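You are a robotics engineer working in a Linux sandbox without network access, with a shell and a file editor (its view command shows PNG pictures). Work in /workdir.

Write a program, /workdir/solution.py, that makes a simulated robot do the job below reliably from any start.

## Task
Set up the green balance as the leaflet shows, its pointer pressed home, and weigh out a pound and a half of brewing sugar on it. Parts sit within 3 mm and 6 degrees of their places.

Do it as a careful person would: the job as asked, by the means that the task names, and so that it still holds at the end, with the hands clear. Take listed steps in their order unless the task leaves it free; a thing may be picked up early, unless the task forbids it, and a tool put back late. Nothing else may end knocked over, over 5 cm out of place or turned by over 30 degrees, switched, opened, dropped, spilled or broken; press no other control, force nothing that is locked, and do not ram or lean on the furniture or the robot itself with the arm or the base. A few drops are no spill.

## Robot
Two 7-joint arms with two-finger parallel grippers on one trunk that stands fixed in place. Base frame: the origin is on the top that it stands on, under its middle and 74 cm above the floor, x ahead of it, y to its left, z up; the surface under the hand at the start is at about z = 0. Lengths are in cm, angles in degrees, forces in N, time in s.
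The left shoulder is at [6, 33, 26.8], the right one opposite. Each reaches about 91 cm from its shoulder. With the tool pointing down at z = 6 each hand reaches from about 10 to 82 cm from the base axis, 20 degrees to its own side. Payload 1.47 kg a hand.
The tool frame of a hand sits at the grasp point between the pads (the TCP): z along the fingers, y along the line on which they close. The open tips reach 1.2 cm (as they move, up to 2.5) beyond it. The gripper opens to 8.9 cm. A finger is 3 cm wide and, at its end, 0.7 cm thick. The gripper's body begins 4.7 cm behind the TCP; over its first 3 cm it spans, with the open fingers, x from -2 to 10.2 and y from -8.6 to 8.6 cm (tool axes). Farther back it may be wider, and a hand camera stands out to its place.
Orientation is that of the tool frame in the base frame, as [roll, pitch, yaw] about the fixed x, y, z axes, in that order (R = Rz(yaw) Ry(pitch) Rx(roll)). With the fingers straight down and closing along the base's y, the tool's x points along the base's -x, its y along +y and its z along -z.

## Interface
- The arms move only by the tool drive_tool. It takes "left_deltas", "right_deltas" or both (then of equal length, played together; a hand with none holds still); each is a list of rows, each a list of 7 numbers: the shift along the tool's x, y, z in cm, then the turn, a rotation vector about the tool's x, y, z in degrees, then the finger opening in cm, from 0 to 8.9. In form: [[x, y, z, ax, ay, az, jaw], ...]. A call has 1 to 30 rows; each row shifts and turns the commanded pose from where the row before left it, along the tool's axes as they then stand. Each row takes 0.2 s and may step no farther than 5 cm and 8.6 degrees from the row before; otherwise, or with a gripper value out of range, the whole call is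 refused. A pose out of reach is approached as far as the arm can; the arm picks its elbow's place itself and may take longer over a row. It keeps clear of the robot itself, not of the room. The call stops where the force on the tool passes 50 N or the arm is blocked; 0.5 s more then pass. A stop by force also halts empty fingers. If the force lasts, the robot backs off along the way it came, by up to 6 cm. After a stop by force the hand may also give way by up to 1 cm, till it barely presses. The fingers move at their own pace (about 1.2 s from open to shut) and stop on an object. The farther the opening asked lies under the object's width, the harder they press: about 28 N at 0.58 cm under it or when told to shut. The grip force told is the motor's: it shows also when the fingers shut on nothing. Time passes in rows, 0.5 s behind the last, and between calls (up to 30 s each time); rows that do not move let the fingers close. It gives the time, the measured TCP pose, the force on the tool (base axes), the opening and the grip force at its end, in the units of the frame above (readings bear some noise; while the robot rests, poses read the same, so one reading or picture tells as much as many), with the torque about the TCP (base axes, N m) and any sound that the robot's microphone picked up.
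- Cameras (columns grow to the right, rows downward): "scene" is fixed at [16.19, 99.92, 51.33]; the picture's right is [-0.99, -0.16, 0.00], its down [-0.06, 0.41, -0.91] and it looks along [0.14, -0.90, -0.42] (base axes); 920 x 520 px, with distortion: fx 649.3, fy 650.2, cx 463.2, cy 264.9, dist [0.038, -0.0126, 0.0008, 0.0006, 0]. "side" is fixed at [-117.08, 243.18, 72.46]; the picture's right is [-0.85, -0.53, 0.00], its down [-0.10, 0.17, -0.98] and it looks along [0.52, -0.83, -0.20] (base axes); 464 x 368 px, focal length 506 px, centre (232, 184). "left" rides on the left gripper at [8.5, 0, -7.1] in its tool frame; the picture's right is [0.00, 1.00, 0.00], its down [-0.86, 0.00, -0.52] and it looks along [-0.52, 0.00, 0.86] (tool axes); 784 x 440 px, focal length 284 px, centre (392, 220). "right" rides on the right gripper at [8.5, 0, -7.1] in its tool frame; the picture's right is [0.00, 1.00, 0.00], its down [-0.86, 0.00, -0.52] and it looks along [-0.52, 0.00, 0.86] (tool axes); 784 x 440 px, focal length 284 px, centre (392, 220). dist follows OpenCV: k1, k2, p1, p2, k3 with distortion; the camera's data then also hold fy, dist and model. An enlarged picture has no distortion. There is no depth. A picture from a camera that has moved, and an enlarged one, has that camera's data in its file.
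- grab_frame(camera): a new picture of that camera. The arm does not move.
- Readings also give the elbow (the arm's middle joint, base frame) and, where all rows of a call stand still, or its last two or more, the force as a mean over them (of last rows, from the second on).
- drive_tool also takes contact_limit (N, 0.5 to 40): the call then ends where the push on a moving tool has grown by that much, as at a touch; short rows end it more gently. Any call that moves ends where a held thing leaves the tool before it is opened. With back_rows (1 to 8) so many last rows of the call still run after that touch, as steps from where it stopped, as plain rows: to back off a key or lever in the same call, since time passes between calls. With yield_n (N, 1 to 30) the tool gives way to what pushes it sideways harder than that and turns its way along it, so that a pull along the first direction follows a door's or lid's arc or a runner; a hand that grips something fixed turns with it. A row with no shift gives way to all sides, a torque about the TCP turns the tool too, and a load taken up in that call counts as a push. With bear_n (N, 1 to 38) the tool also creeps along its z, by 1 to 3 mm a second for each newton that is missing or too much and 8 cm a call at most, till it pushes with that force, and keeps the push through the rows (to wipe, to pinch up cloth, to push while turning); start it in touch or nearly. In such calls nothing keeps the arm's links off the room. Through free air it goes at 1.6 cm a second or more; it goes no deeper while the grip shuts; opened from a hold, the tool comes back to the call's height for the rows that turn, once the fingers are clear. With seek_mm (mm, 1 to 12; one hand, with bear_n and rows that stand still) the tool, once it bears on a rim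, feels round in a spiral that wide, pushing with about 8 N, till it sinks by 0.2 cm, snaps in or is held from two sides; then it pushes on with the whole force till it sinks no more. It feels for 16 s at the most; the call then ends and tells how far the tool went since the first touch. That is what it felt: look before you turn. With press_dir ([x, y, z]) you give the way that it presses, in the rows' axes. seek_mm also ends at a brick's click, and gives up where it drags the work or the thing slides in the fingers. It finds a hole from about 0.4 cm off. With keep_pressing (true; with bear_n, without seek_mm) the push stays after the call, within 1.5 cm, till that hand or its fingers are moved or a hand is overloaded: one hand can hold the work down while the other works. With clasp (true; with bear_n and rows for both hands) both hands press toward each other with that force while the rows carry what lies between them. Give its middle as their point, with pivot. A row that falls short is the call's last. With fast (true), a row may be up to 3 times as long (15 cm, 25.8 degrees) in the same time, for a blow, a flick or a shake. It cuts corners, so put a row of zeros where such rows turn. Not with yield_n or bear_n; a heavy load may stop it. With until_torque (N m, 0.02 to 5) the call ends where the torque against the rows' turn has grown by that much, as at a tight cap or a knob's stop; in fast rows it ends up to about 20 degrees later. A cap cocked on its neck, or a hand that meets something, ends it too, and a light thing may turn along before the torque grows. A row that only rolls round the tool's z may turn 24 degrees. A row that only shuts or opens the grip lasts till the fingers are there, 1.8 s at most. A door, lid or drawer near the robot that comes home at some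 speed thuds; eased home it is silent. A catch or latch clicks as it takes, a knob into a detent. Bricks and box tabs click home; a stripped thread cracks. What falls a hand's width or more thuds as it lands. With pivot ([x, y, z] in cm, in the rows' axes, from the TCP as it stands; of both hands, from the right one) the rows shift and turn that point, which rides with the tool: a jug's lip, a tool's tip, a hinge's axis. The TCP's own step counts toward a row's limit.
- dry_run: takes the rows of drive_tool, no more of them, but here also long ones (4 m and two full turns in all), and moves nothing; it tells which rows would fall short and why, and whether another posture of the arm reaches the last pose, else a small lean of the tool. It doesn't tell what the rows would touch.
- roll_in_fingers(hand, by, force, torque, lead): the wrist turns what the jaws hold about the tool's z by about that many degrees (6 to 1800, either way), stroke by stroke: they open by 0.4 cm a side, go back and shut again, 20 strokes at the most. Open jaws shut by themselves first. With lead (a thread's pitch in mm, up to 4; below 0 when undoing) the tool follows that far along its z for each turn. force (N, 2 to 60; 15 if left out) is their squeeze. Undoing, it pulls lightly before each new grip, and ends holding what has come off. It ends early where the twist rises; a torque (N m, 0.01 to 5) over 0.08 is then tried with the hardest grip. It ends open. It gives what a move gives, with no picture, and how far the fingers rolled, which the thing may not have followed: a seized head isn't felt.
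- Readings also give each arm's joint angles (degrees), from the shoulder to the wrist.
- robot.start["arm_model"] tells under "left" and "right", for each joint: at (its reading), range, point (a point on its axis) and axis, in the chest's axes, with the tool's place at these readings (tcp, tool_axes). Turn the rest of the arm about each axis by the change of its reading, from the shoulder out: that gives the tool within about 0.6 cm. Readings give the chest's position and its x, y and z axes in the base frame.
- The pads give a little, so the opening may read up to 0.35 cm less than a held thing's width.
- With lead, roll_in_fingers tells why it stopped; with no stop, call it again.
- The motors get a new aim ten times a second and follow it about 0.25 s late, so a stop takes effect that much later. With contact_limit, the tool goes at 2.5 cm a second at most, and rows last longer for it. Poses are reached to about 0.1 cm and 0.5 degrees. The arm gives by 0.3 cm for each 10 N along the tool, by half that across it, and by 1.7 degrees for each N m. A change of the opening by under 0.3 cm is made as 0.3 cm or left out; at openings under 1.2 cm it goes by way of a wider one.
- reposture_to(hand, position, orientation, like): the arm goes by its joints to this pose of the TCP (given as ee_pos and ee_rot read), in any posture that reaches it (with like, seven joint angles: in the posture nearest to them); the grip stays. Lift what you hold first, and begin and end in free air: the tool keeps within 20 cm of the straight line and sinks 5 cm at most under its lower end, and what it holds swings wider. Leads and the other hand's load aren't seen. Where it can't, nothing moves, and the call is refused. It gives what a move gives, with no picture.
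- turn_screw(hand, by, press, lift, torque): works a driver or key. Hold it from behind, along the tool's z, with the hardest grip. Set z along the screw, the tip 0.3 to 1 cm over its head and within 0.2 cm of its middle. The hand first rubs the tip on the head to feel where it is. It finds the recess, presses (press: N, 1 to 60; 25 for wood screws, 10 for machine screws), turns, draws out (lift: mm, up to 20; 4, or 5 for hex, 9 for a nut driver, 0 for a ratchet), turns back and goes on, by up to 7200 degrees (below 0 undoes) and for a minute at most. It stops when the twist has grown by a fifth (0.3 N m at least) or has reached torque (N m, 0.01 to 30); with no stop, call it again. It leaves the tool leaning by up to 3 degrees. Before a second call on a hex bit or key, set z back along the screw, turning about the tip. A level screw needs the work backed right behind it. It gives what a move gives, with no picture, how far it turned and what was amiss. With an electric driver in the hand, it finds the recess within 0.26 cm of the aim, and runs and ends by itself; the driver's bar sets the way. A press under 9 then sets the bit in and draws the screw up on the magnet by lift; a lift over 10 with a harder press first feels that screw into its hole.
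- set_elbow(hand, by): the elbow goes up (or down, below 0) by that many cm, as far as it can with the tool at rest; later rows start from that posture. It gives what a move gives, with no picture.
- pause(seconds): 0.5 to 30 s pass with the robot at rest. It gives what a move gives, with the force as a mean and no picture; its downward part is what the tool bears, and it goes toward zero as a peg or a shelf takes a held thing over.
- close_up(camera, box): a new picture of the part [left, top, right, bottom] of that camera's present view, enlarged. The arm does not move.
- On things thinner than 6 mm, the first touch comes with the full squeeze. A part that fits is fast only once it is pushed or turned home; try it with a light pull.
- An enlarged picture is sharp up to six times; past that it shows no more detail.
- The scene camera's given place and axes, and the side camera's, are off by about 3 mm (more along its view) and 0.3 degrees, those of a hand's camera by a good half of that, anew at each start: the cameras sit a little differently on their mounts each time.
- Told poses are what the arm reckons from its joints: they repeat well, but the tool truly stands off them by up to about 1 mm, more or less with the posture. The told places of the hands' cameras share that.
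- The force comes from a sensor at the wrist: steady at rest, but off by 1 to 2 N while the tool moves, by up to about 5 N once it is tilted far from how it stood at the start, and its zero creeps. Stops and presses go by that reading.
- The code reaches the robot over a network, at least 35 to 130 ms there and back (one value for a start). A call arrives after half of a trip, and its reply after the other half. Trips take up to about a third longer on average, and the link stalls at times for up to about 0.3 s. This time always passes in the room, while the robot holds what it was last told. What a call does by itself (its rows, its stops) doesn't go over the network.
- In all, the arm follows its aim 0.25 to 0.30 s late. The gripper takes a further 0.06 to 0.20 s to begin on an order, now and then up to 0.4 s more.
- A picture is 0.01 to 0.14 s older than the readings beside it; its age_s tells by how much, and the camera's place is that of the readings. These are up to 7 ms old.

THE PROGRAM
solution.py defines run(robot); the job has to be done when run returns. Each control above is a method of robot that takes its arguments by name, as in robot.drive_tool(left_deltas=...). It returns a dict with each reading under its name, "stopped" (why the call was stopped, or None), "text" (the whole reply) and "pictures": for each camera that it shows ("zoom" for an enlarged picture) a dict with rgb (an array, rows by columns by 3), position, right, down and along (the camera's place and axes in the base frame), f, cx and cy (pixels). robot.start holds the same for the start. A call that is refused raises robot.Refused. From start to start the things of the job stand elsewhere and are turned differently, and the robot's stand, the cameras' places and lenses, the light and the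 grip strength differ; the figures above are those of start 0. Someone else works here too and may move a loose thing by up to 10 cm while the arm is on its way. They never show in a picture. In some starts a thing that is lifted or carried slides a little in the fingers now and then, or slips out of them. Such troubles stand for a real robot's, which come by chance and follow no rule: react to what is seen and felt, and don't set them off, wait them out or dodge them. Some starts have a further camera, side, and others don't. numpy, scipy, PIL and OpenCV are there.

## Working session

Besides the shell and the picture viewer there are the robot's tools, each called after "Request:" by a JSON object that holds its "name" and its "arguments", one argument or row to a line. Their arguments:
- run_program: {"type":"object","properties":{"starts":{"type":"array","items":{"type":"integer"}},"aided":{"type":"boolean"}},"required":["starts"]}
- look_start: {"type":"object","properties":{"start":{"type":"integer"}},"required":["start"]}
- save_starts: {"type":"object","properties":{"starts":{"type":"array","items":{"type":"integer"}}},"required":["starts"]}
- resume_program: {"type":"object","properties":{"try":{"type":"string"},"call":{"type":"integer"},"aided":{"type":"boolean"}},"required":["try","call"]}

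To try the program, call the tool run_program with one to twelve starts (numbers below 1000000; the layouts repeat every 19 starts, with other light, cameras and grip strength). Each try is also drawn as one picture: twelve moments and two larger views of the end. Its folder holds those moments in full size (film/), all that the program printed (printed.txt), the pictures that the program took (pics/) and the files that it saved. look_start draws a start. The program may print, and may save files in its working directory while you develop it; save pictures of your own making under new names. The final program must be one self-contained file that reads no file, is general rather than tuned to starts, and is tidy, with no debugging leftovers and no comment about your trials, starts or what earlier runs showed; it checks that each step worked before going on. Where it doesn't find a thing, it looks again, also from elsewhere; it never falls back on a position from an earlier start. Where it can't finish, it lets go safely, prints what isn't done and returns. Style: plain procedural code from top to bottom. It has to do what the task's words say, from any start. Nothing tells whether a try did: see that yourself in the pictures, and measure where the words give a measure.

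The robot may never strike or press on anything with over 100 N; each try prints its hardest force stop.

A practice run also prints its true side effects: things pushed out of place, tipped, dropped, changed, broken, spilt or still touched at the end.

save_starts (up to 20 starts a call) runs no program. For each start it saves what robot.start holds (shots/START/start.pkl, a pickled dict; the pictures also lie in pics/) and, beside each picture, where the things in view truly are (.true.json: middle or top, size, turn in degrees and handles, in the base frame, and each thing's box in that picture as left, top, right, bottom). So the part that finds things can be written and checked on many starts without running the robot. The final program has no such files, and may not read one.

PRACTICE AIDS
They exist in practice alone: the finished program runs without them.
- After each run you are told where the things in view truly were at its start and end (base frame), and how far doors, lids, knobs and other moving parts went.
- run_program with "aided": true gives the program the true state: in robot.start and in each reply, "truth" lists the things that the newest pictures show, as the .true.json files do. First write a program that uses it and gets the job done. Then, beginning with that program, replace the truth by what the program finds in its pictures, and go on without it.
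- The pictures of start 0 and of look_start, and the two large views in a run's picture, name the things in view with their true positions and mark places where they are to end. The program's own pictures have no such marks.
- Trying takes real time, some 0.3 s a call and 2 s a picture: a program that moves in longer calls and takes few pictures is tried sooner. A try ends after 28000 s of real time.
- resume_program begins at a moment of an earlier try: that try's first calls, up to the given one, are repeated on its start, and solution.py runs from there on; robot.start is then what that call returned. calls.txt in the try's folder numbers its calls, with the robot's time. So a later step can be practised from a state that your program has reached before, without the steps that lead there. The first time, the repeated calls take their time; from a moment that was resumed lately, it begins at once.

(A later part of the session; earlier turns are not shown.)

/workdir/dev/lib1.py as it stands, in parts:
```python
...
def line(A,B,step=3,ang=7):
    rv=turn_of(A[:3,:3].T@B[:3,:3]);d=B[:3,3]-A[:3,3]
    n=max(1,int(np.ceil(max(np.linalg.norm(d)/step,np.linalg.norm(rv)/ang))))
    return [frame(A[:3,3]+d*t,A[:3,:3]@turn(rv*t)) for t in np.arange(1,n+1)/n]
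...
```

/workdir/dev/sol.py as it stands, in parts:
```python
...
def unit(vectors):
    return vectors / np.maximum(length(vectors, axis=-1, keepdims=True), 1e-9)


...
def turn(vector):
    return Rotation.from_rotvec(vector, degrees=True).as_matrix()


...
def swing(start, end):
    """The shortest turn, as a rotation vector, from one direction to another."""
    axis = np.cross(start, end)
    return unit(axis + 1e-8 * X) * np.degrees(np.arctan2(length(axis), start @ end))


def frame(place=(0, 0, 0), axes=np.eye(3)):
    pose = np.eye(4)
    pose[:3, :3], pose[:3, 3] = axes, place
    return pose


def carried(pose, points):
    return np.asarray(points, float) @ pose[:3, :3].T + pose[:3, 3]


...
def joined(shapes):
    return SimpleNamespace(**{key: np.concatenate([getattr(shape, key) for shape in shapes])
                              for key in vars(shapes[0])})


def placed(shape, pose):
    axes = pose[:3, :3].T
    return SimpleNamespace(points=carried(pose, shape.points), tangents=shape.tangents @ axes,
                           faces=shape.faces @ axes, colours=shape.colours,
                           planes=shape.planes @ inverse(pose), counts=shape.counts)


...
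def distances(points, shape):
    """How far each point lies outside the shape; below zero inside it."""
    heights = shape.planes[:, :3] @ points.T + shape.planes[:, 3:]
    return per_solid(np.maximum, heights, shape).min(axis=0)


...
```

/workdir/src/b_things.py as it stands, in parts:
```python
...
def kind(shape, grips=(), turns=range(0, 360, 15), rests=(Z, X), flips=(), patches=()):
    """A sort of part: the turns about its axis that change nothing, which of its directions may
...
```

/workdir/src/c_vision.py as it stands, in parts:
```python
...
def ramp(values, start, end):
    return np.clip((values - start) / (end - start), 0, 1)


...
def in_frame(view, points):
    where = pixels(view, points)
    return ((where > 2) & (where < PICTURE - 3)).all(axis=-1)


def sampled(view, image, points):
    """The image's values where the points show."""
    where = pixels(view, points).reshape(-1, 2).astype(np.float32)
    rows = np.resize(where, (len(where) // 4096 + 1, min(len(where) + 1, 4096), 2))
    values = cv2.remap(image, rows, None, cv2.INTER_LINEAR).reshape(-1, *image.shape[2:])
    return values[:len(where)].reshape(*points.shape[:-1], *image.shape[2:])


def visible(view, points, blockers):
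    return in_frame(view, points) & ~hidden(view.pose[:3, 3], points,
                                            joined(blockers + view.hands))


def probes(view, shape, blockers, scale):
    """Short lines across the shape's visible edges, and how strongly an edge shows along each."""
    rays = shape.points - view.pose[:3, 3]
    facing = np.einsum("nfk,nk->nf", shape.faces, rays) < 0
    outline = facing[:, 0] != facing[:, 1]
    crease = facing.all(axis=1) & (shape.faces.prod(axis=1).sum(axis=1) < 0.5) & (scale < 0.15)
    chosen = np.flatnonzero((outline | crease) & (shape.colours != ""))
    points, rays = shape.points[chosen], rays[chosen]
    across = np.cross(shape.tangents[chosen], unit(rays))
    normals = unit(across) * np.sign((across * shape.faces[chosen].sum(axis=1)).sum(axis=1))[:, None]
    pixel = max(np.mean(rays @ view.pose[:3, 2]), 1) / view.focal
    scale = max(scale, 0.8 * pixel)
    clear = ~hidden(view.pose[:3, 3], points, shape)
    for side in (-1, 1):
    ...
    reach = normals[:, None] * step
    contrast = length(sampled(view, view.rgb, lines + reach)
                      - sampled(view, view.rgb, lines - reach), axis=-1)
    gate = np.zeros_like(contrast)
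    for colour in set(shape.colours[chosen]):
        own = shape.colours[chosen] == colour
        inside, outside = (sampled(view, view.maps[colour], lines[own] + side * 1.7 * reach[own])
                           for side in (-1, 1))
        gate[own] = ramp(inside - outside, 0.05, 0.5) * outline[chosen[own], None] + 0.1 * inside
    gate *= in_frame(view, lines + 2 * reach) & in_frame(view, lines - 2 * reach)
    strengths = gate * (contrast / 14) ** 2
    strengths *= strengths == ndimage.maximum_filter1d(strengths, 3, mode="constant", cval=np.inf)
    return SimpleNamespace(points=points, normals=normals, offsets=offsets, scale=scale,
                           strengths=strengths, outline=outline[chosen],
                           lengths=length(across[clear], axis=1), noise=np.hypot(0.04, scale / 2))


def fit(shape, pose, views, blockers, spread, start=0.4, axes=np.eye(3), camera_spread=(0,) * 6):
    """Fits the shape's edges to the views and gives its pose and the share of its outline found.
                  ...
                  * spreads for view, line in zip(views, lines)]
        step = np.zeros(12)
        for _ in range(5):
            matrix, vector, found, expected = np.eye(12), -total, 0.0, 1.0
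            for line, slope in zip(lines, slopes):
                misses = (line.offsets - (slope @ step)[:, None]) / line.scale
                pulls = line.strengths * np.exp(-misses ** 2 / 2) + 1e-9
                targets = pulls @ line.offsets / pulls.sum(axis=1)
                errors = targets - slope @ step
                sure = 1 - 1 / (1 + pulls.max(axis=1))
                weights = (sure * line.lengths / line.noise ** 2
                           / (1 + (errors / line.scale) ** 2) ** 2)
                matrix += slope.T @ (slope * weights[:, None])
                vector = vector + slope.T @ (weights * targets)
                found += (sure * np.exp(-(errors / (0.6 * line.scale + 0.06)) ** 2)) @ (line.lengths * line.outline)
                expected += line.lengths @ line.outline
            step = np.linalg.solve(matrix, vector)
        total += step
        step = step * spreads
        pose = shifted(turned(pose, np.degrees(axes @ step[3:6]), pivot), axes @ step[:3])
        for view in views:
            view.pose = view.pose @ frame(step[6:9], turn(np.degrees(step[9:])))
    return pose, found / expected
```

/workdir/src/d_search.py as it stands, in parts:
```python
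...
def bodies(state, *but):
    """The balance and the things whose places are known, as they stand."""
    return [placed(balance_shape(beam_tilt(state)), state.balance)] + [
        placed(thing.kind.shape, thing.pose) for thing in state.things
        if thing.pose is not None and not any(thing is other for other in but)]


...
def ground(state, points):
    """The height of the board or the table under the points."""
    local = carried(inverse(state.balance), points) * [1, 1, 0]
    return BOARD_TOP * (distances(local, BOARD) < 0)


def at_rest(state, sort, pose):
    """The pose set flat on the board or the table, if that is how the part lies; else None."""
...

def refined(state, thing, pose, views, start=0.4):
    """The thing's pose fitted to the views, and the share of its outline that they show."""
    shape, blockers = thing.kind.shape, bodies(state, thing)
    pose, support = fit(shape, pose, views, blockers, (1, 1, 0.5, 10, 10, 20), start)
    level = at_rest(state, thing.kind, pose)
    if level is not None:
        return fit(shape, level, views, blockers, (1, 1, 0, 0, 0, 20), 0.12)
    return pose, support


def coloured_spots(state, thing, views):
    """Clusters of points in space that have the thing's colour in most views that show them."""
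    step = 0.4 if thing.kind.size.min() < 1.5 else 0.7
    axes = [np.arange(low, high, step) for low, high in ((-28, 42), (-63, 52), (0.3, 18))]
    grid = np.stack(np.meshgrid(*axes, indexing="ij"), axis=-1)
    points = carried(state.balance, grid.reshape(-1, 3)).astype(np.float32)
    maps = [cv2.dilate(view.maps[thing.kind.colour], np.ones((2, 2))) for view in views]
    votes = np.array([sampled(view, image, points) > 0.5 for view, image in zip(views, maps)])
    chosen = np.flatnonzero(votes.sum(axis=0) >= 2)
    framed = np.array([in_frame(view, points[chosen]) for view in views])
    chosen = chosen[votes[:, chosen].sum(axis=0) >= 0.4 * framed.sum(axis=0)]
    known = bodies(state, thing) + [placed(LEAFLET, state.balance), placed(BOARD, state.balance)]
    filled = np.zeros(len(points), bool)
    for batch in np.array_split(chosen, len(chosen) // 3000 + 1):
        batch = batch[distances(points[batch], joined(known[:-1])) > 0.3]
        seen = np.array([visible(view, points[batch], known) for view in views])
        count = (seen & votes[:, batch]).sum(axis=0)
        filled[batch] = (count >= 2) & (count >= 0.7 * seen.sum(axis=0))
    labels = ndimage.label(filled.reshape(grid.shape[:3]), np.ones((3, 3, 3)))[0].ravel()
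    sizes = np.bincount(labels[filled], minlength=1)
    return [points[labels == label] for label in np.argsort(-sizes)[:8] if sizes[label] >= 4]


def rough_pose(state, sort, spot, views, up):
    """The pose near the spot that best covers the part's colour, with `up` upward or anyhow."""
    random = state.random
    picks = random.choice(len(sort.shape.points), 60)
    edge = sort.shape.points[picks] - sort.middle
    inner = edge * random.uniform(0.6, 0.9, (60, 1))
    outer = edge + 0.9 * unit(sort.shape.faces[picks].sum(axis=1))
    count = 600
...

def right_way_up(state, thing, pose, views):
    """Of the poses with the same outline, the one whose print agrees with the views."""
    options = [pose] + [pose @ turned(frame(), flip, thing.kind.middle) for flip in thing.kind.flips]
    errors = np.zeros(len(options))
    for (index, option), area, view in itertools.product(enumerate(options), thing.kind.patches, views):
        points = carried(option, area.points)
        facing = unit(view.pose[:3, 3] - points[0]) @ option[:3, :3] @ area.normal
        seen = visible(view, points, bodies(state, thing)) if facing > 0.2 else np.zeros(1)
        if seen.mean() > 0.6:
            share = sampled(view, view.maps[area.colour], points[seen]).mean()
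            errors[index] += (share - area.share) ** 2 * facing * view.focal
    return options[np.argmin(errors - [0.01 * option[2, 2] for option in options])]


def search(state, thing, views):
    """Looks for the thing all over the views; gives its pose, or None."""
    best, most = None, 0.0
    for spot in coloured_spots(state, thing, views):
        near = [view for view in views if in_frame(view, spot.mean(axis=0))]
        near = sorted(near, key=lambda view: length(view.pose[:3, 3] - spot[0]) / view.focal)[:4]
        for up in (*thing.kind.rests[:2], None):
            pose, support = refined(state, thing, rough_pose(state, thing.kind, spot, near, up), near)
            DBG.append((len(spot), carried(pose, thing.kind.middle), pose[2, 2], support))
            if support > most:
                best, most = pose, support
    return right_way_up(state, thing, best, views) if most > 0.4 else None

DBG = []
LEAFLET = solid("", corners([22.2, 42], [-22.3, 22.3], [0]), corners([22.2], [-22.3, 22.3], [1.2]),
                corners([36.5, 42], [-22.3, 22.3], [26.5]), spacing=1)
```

View /workdir/pics/m1.png

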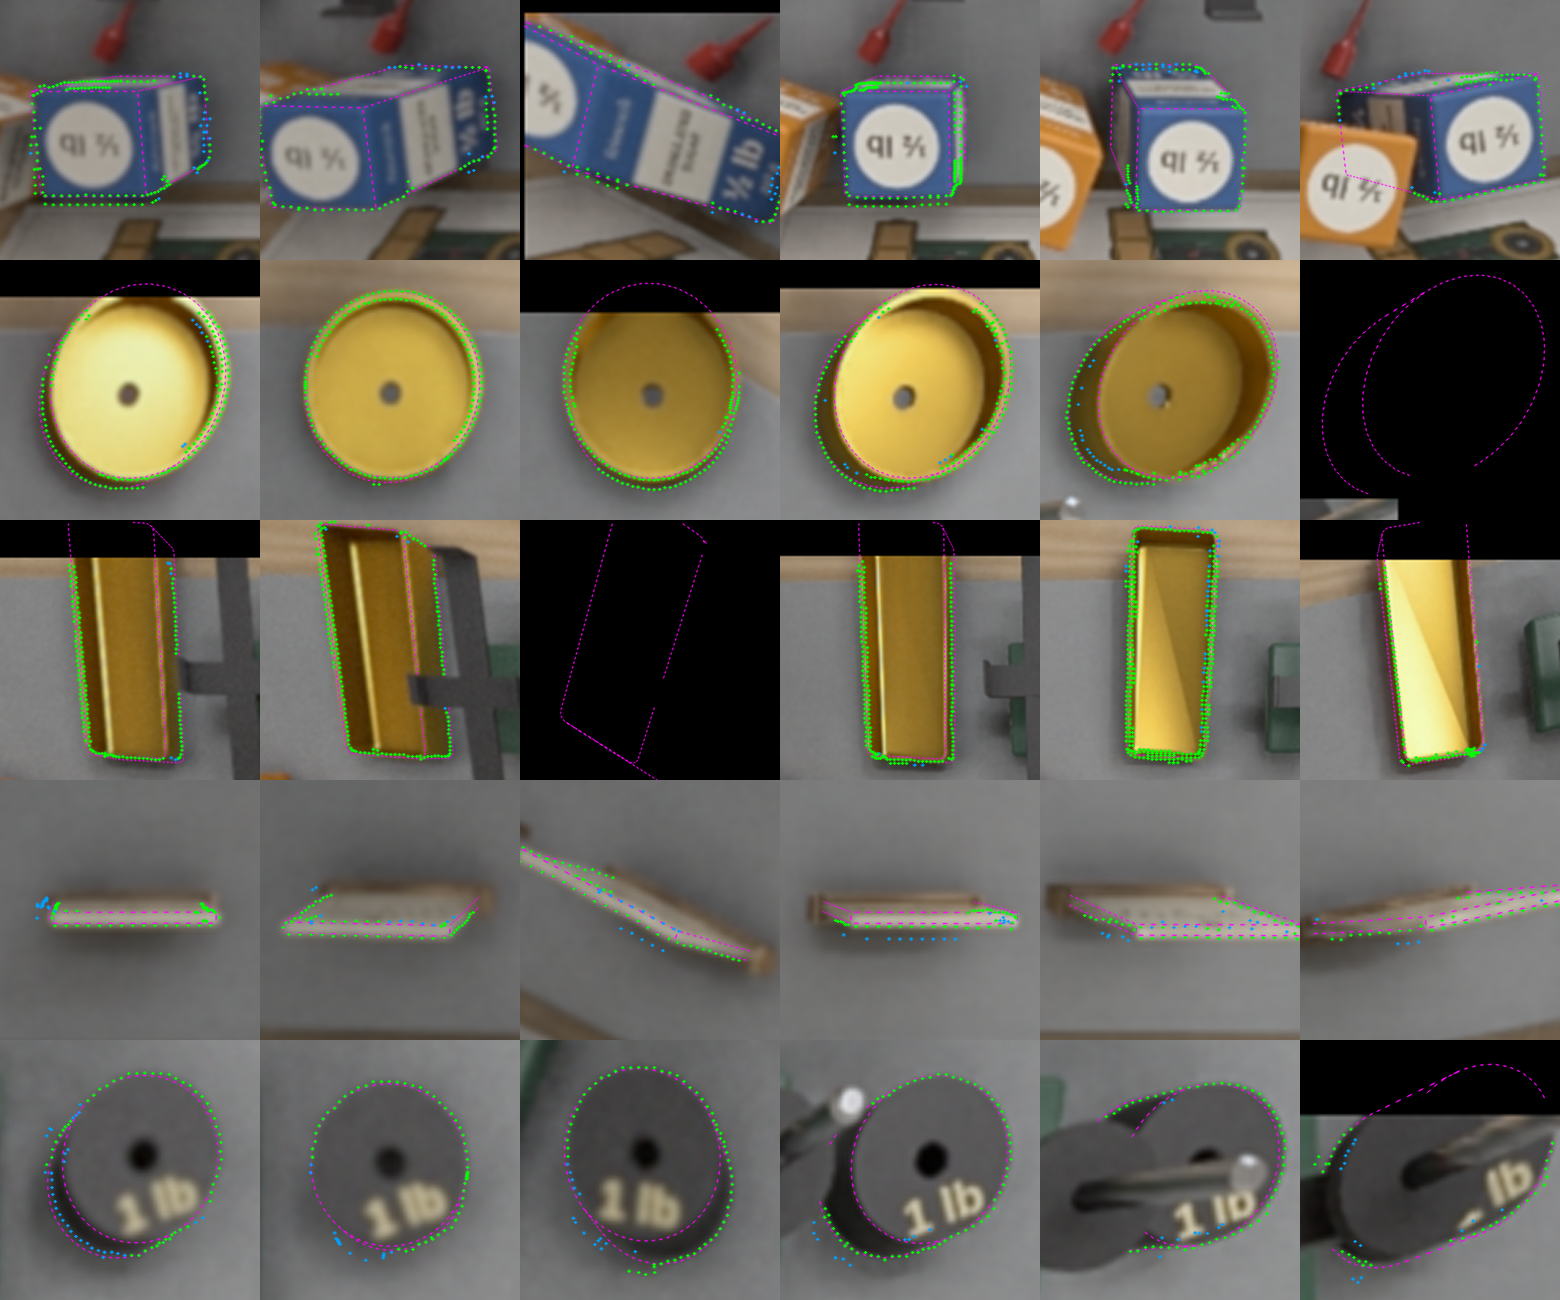

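```bash
cd /workdir && python - <<'E'
p='src/c_vision.py';s=open(p).read()
s=s.replace('''        gate[own] = ramp(inside - outside, 0.05, 0.5) * outline[chosen[own], None] + 0.1 * inside
''','''        gate[own] = np.maximum(ramp(inside - outside, 0.03, 0.35) * outline[chosen[own], None],
                               0.25 * inside * (scale < 0.1))
''')
s=s.replace('''    strengths = gate * (contrast / 14) ** 2
    strengths *= strengths == ndimage.maximum_filter1d(strengths, 3, mode="constant", cval=np.inf)
''','''    peaks = contrast == ndimage.maximum_filter1d(contrast, 3, mode="constant", cval=np.inf)
    strengths = peaks * gate * contrast ** 2 / (contrast ** 2 + 12 ** 2)
''')
s=s.replace("(scale < 0.15)","(scale < 0.1)")
s=s.replace("sure = 1 - 1 / (1 + pulls.max(axis=1))","sure = pulls.max(axis=1)")
s=s.replace('''                weights = (sure * line.lengths / line.noise ** 2
                           / (1 + (errors / line.scale) ** 2) ** 2)
''','''                weights = sure * line.lengths / line.noise ** 2
''')
s=s.replace("found += (sure * np.exp(-(errors / (0.6 * line.scale + 0.06)) ** 2)) @ (line.lengths * line.outline)","near = line.strengths * np.exp(-(misses * line.scale / (0.1 + line.scale / 2)) ** 2)\n                found += near.max(axis=1) @ (line.lengths * line.outline)")
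s=s.replace("                errors = targets - slope @ step\n","")
open(p,'w').write(s)
p='src/d_search.py';s=open(p).read()
a=s.index('def refined');b=s.index('def right_way_up')
s=s[:a]+'''def refined(state, thing, pose, views, start=0.4):
    """The thing's pose fitted to the views, and the share of its outline that they show."""
    shape, blockers = thing.kind.shape, bodies(state, thing)
    free, support = fit(shape, pose, views, blockers, (1, 1, 0.3, 5, 5, 20), start)
    for guess, scale in ((free, 0.12), (pose, start)):
        level = at_rest(state, thing.kind, guess)
        if level is not None:
            level, backing = fit(shape, level, views, blockers, (1, 1, 0, 0, 0, 20), scale)
            if backing > support - 0.07 and at_rest(state, thing.kind, level) is not None:
                return level, backing
    return free, support


def coloured_points(state, thing, views):
    """Points in free space that have the thing's colour in most views that show them."""
    grid = np.mgrid[-28:41:0.7, -62:52:0.7, 0.4:18:0.7].reshape(3, -1).T
    points = carried(state.balance, grid)
    votes = np.array([sampled(view, cv2.dilate(view.maps[thing.kind.colour], np.ones((3, 3))), points)
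                      > 0.5 for view in views])
    framed = np.array([in_frame(view, points) for view in views])
    chosen = np.flatnonzero(votes.sum(axis=0) >= np.maximum(2, 0.4 * framed.sum(axis=0)))
    known = bodies(state, thing) + [placed(shape, state.balance) for shape in (LEAFLET, BOARD)]
    kept = []
    for batch in np.array_split(chosen, len(chosen) // 3000 + 1):
        batch = batch[distances(points[batch], joined(known)) > 0.1]
        seen = np.array([visible(view, points[batch], known) for view in views])
        count = (seen & votes[:, batch]).sum(axis=0)
        kept.append(points[batch[count >= np.maximum(2, 0.7 * seen.sum(axis=0))]])
    return np.vstack(kept)


def cover(sort, views, middles, axes):
    """For many poses at once: how much of the part has its colour, less its surroundings."""
    picks = np.linspace(0, len(sort.shape.points) - 1, 60).astype(int)
    edge = sort.shape.points[picks] - sort.middle
    inner = edge * np.resize([0.9, 0.75, 0.5], (60, 1))
    outer = edge + 0.9 * unit(sort.shape.faces[picks].sum(axis=1))
    points = middles[:, None] + np.vstack([inner, outer]) @ axes.transpose(0, 2, 1)
    values = np.array([sampled(view, view.maps[sort.colour], points) for view in views])
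    framed = np.array([in_frame(view, points) for view in views])
    shares = values.sum(axis=0) / np.maximum(framed.sum(axis=0), 2)
    return shares[:, :60].mean(axis=1) - (shares[:, 60:] ** 2).mean(axis=1)


def guesses(state, sort, points, views, up):
    """Likely poses among the points, best first: at rest with `up` upward, or anyhow if None."""
    random, count = state.random, 2000
    cells = np.unique(points // 5, axis=0, return_inverse=True)[1].ravel()
    odds = 1 / np.bincount(cells)[cells] ** 0.7
    middles = points[random.choice(len(points), count, p=odds / odds.sum())]
    if up is None:
        axes, free = Rotation.random(count, random).as_matrix(), np.ones(3)
    else:
        axes, free = turn(np.outer(random.uniform(0, 360, count), Z)) @ turn(swing(up, Z)), Z
    for wobble, modes in ((1.0, 12), (1.0, 6), (0.7, 4), (0.4, 3), (0.2, 3)):
        middles = middles + random.normal(0, 0.6 * wobble, middles.shape)
        axes = turn(random.normal(0, 14 * wobble, middles.shape) * free) @ axes
        if up is not None:
            middles[:, 2] = ground(state, middles) + sort.size @ up / 2
        scores = cover(sort, views, middles, axes)
        left, groups = np.argsort(-scores), []
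        while len(left) and len(groups) < modes:
            near = length(middles[left] - middles[left[0]], axis=1) < 4
            groups.append(np.resize(left[near][:8], 200))
            left = left[~near]
        best = [(scores[group[0]], frame(middles[group[0]], axes[group[0]]) @ frame(-sort.middle))
                for group in groups]
        middles, axes = middles[np.concatenate(groups)], axes[np.concatenate(groups)]
    return [pose for score, pose in best if score > max(0.15, 0.6 * best[0][0])]


def plausible(state, thing, pose):
    """Whether the thing could stay in this pose: touching something, and inside nothing."""
    body = placed(thing.kind.shape, pose)
    others = joined(bodies(state, thing) + [placed(BOARD, state.balance)])
    depths = np.minimum(distances(body.points, others), body.points[:, 2])
    return ((depths < -0.6).mean() < 0.02
            and min(depths.min(), distances(others.points, body).min()) < 0.6)


'''+s[b:]
a=s.index('def search');b=s.index('DBG = []')
s=s[:a]+'''def search(state, thing, views):
    """Looks for the thing all over the views; gives its pose, or None."""
    best, most = None, 0.3
    points = coloured_points(state, thing, views)
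    for up in (*thing.kind.rests[:2], None) if len(points) else ():
        for pose in guesses(state, thing.kind, points, views, up):
            pose, support = refined(state, thing, pose, views)
            support += 0.05 * (at_rest(state, thing.kind, pose) is not None)
            DBG.append((0, carried(pose, thing.kind.middle), pose[2, 2], support * plausible(state, thing, pose)))
            if support > most and plausible(state, thing, pose):
                best, most = pose, support
    return None if best is None else right_way_up(state, thing, best, views)

'''+s[b:]
open(p,'w').write(s)
E
cd dev && python t_search.py 19 37 34
```

```text
== 19
granulate good 0.54 x1 bad 0.36 n6 3s [0.04 0.01 0.  ] tilt 0/0
brewing   good 0.64 x3 bad 0.31 n9 3s [0.   0.01 0.  ] tilt 0/0
brewing   good 0.65 x3 bad 0.31 n9 3s [-0.01 -0.    0.  ] tilt 0/0
brewing   good 0.65 x3 bad 0.30 n9 3s [-0.01  0.01  0.  ] tilt 0/0
brass pan good 0.57 x2 bad 0.43 n6 3s [ 0.08 -0.13  0.  ] tilt 0/0
dish      good 0.72 x3 bad 0.25 n6 2s [ 0.02  0.11 -0.05] tilt 0/0
one-pound good 0.76 x1 bad 0.33 n9 5s [0.11 0.08 0.05] tilt 0/0
half-poun good 0.00 x1 bad 0.59 n9 5s [ 0.04  0.19 -0.51] tilt 11/23
quarter   good 0.83 x3 bad 0.42 n9 5s [ 0.1   0.06 -0.05] tilt 0/0
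pointer   good 0.69 x2 bad 0.27 n3 1s [-0.    0.02  0.03] tilt 90/89
plate     good 0.00 x0 bad 0.18 n6 3s
== 37
granulate good 0.53 x1 bad 0.33 n6 2s [-0.01  0.06  0.  ] tilt 0/0
brewing   good 0.63 x2 bad 0.35 n9 3s [0.01 0.1  0.  ] tilt 0/0
brewing   good 0.71 x2 bad 0.35 n9 3s [-0.01  0.12  0.  ] tilt 0/0
brewing   good 0.71 x2 bad 0.35 n9 3s [-0.01  0.12  0.  ] tilt 0/0
brass pan good 0.61 x1 bad 0.50 n5 2s [-0.18 -0.15  0.  ] tilt 0/0
dish      good 0.69 x2 bad 0.26 n6 2s [-0.1   0.13 -0.05] tilt 0/0
one-pound good 0.68 x1 bad 0.40 n9 4s [-0.04  0.06  0.05] tilt 0/0
half-poun good 0.72 x2 bad 0.42 n9 4s [-0.1   0.14  0.  ] tilt 0/0
quarter   good 0.76 x2 bad 0.45 n9 4s [-0.04  0.1  -0.05] tilt 0/0
pointer   good 0.66 x1 bad 0.40 n3 1s [-0.    0.01  0.03] tilt 90/89
plate     good 0.00 x0 bad 0.17 n6 3s
== 34
granulate good 0.56 x1 bad 0.33 n6 2s [-0.03  0.01  0.  ] tilt 0/0
brewing   good 0.74 x4 bad 0.26 n9 3s [0.   0.01 0.  ] tilt 0/0
brewing   good 0.72 x3 bad 0.31 n8 3s [0.01 0.02 0.  ] tilt 0/0
brewing   good 0.72 x3 bad 0.25 n9 3s [0.01 0.02 0.  ] tilt 0/0
brass pan good 0.00 x0 bad 0.28 n6 3s
dish      good 0.81 x2 bad 0.00 n6 2s [-0.06  0.07 -0.05] tilt 0/0
one-pound good 0.73 x2 bad 0.36 n9 5s [-0.01  0.06  0.05] tilt 0/0
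half-poun good 0.85 x2 bad 0.42 n9 5s [-0.03  0.06  0.  ] tilt 0/0
quarter   good 0.77 x2 bad 0.46 n9 4s [-0.01  0.06 -0.05] tilt 0/0
pointer   good 0.70 x2 bad 0.34 n3 1s [ 0.02 -0.01  0.03] tilt 90/90
plate     good 0.00 x0 bad 0.18 n6 4s
```

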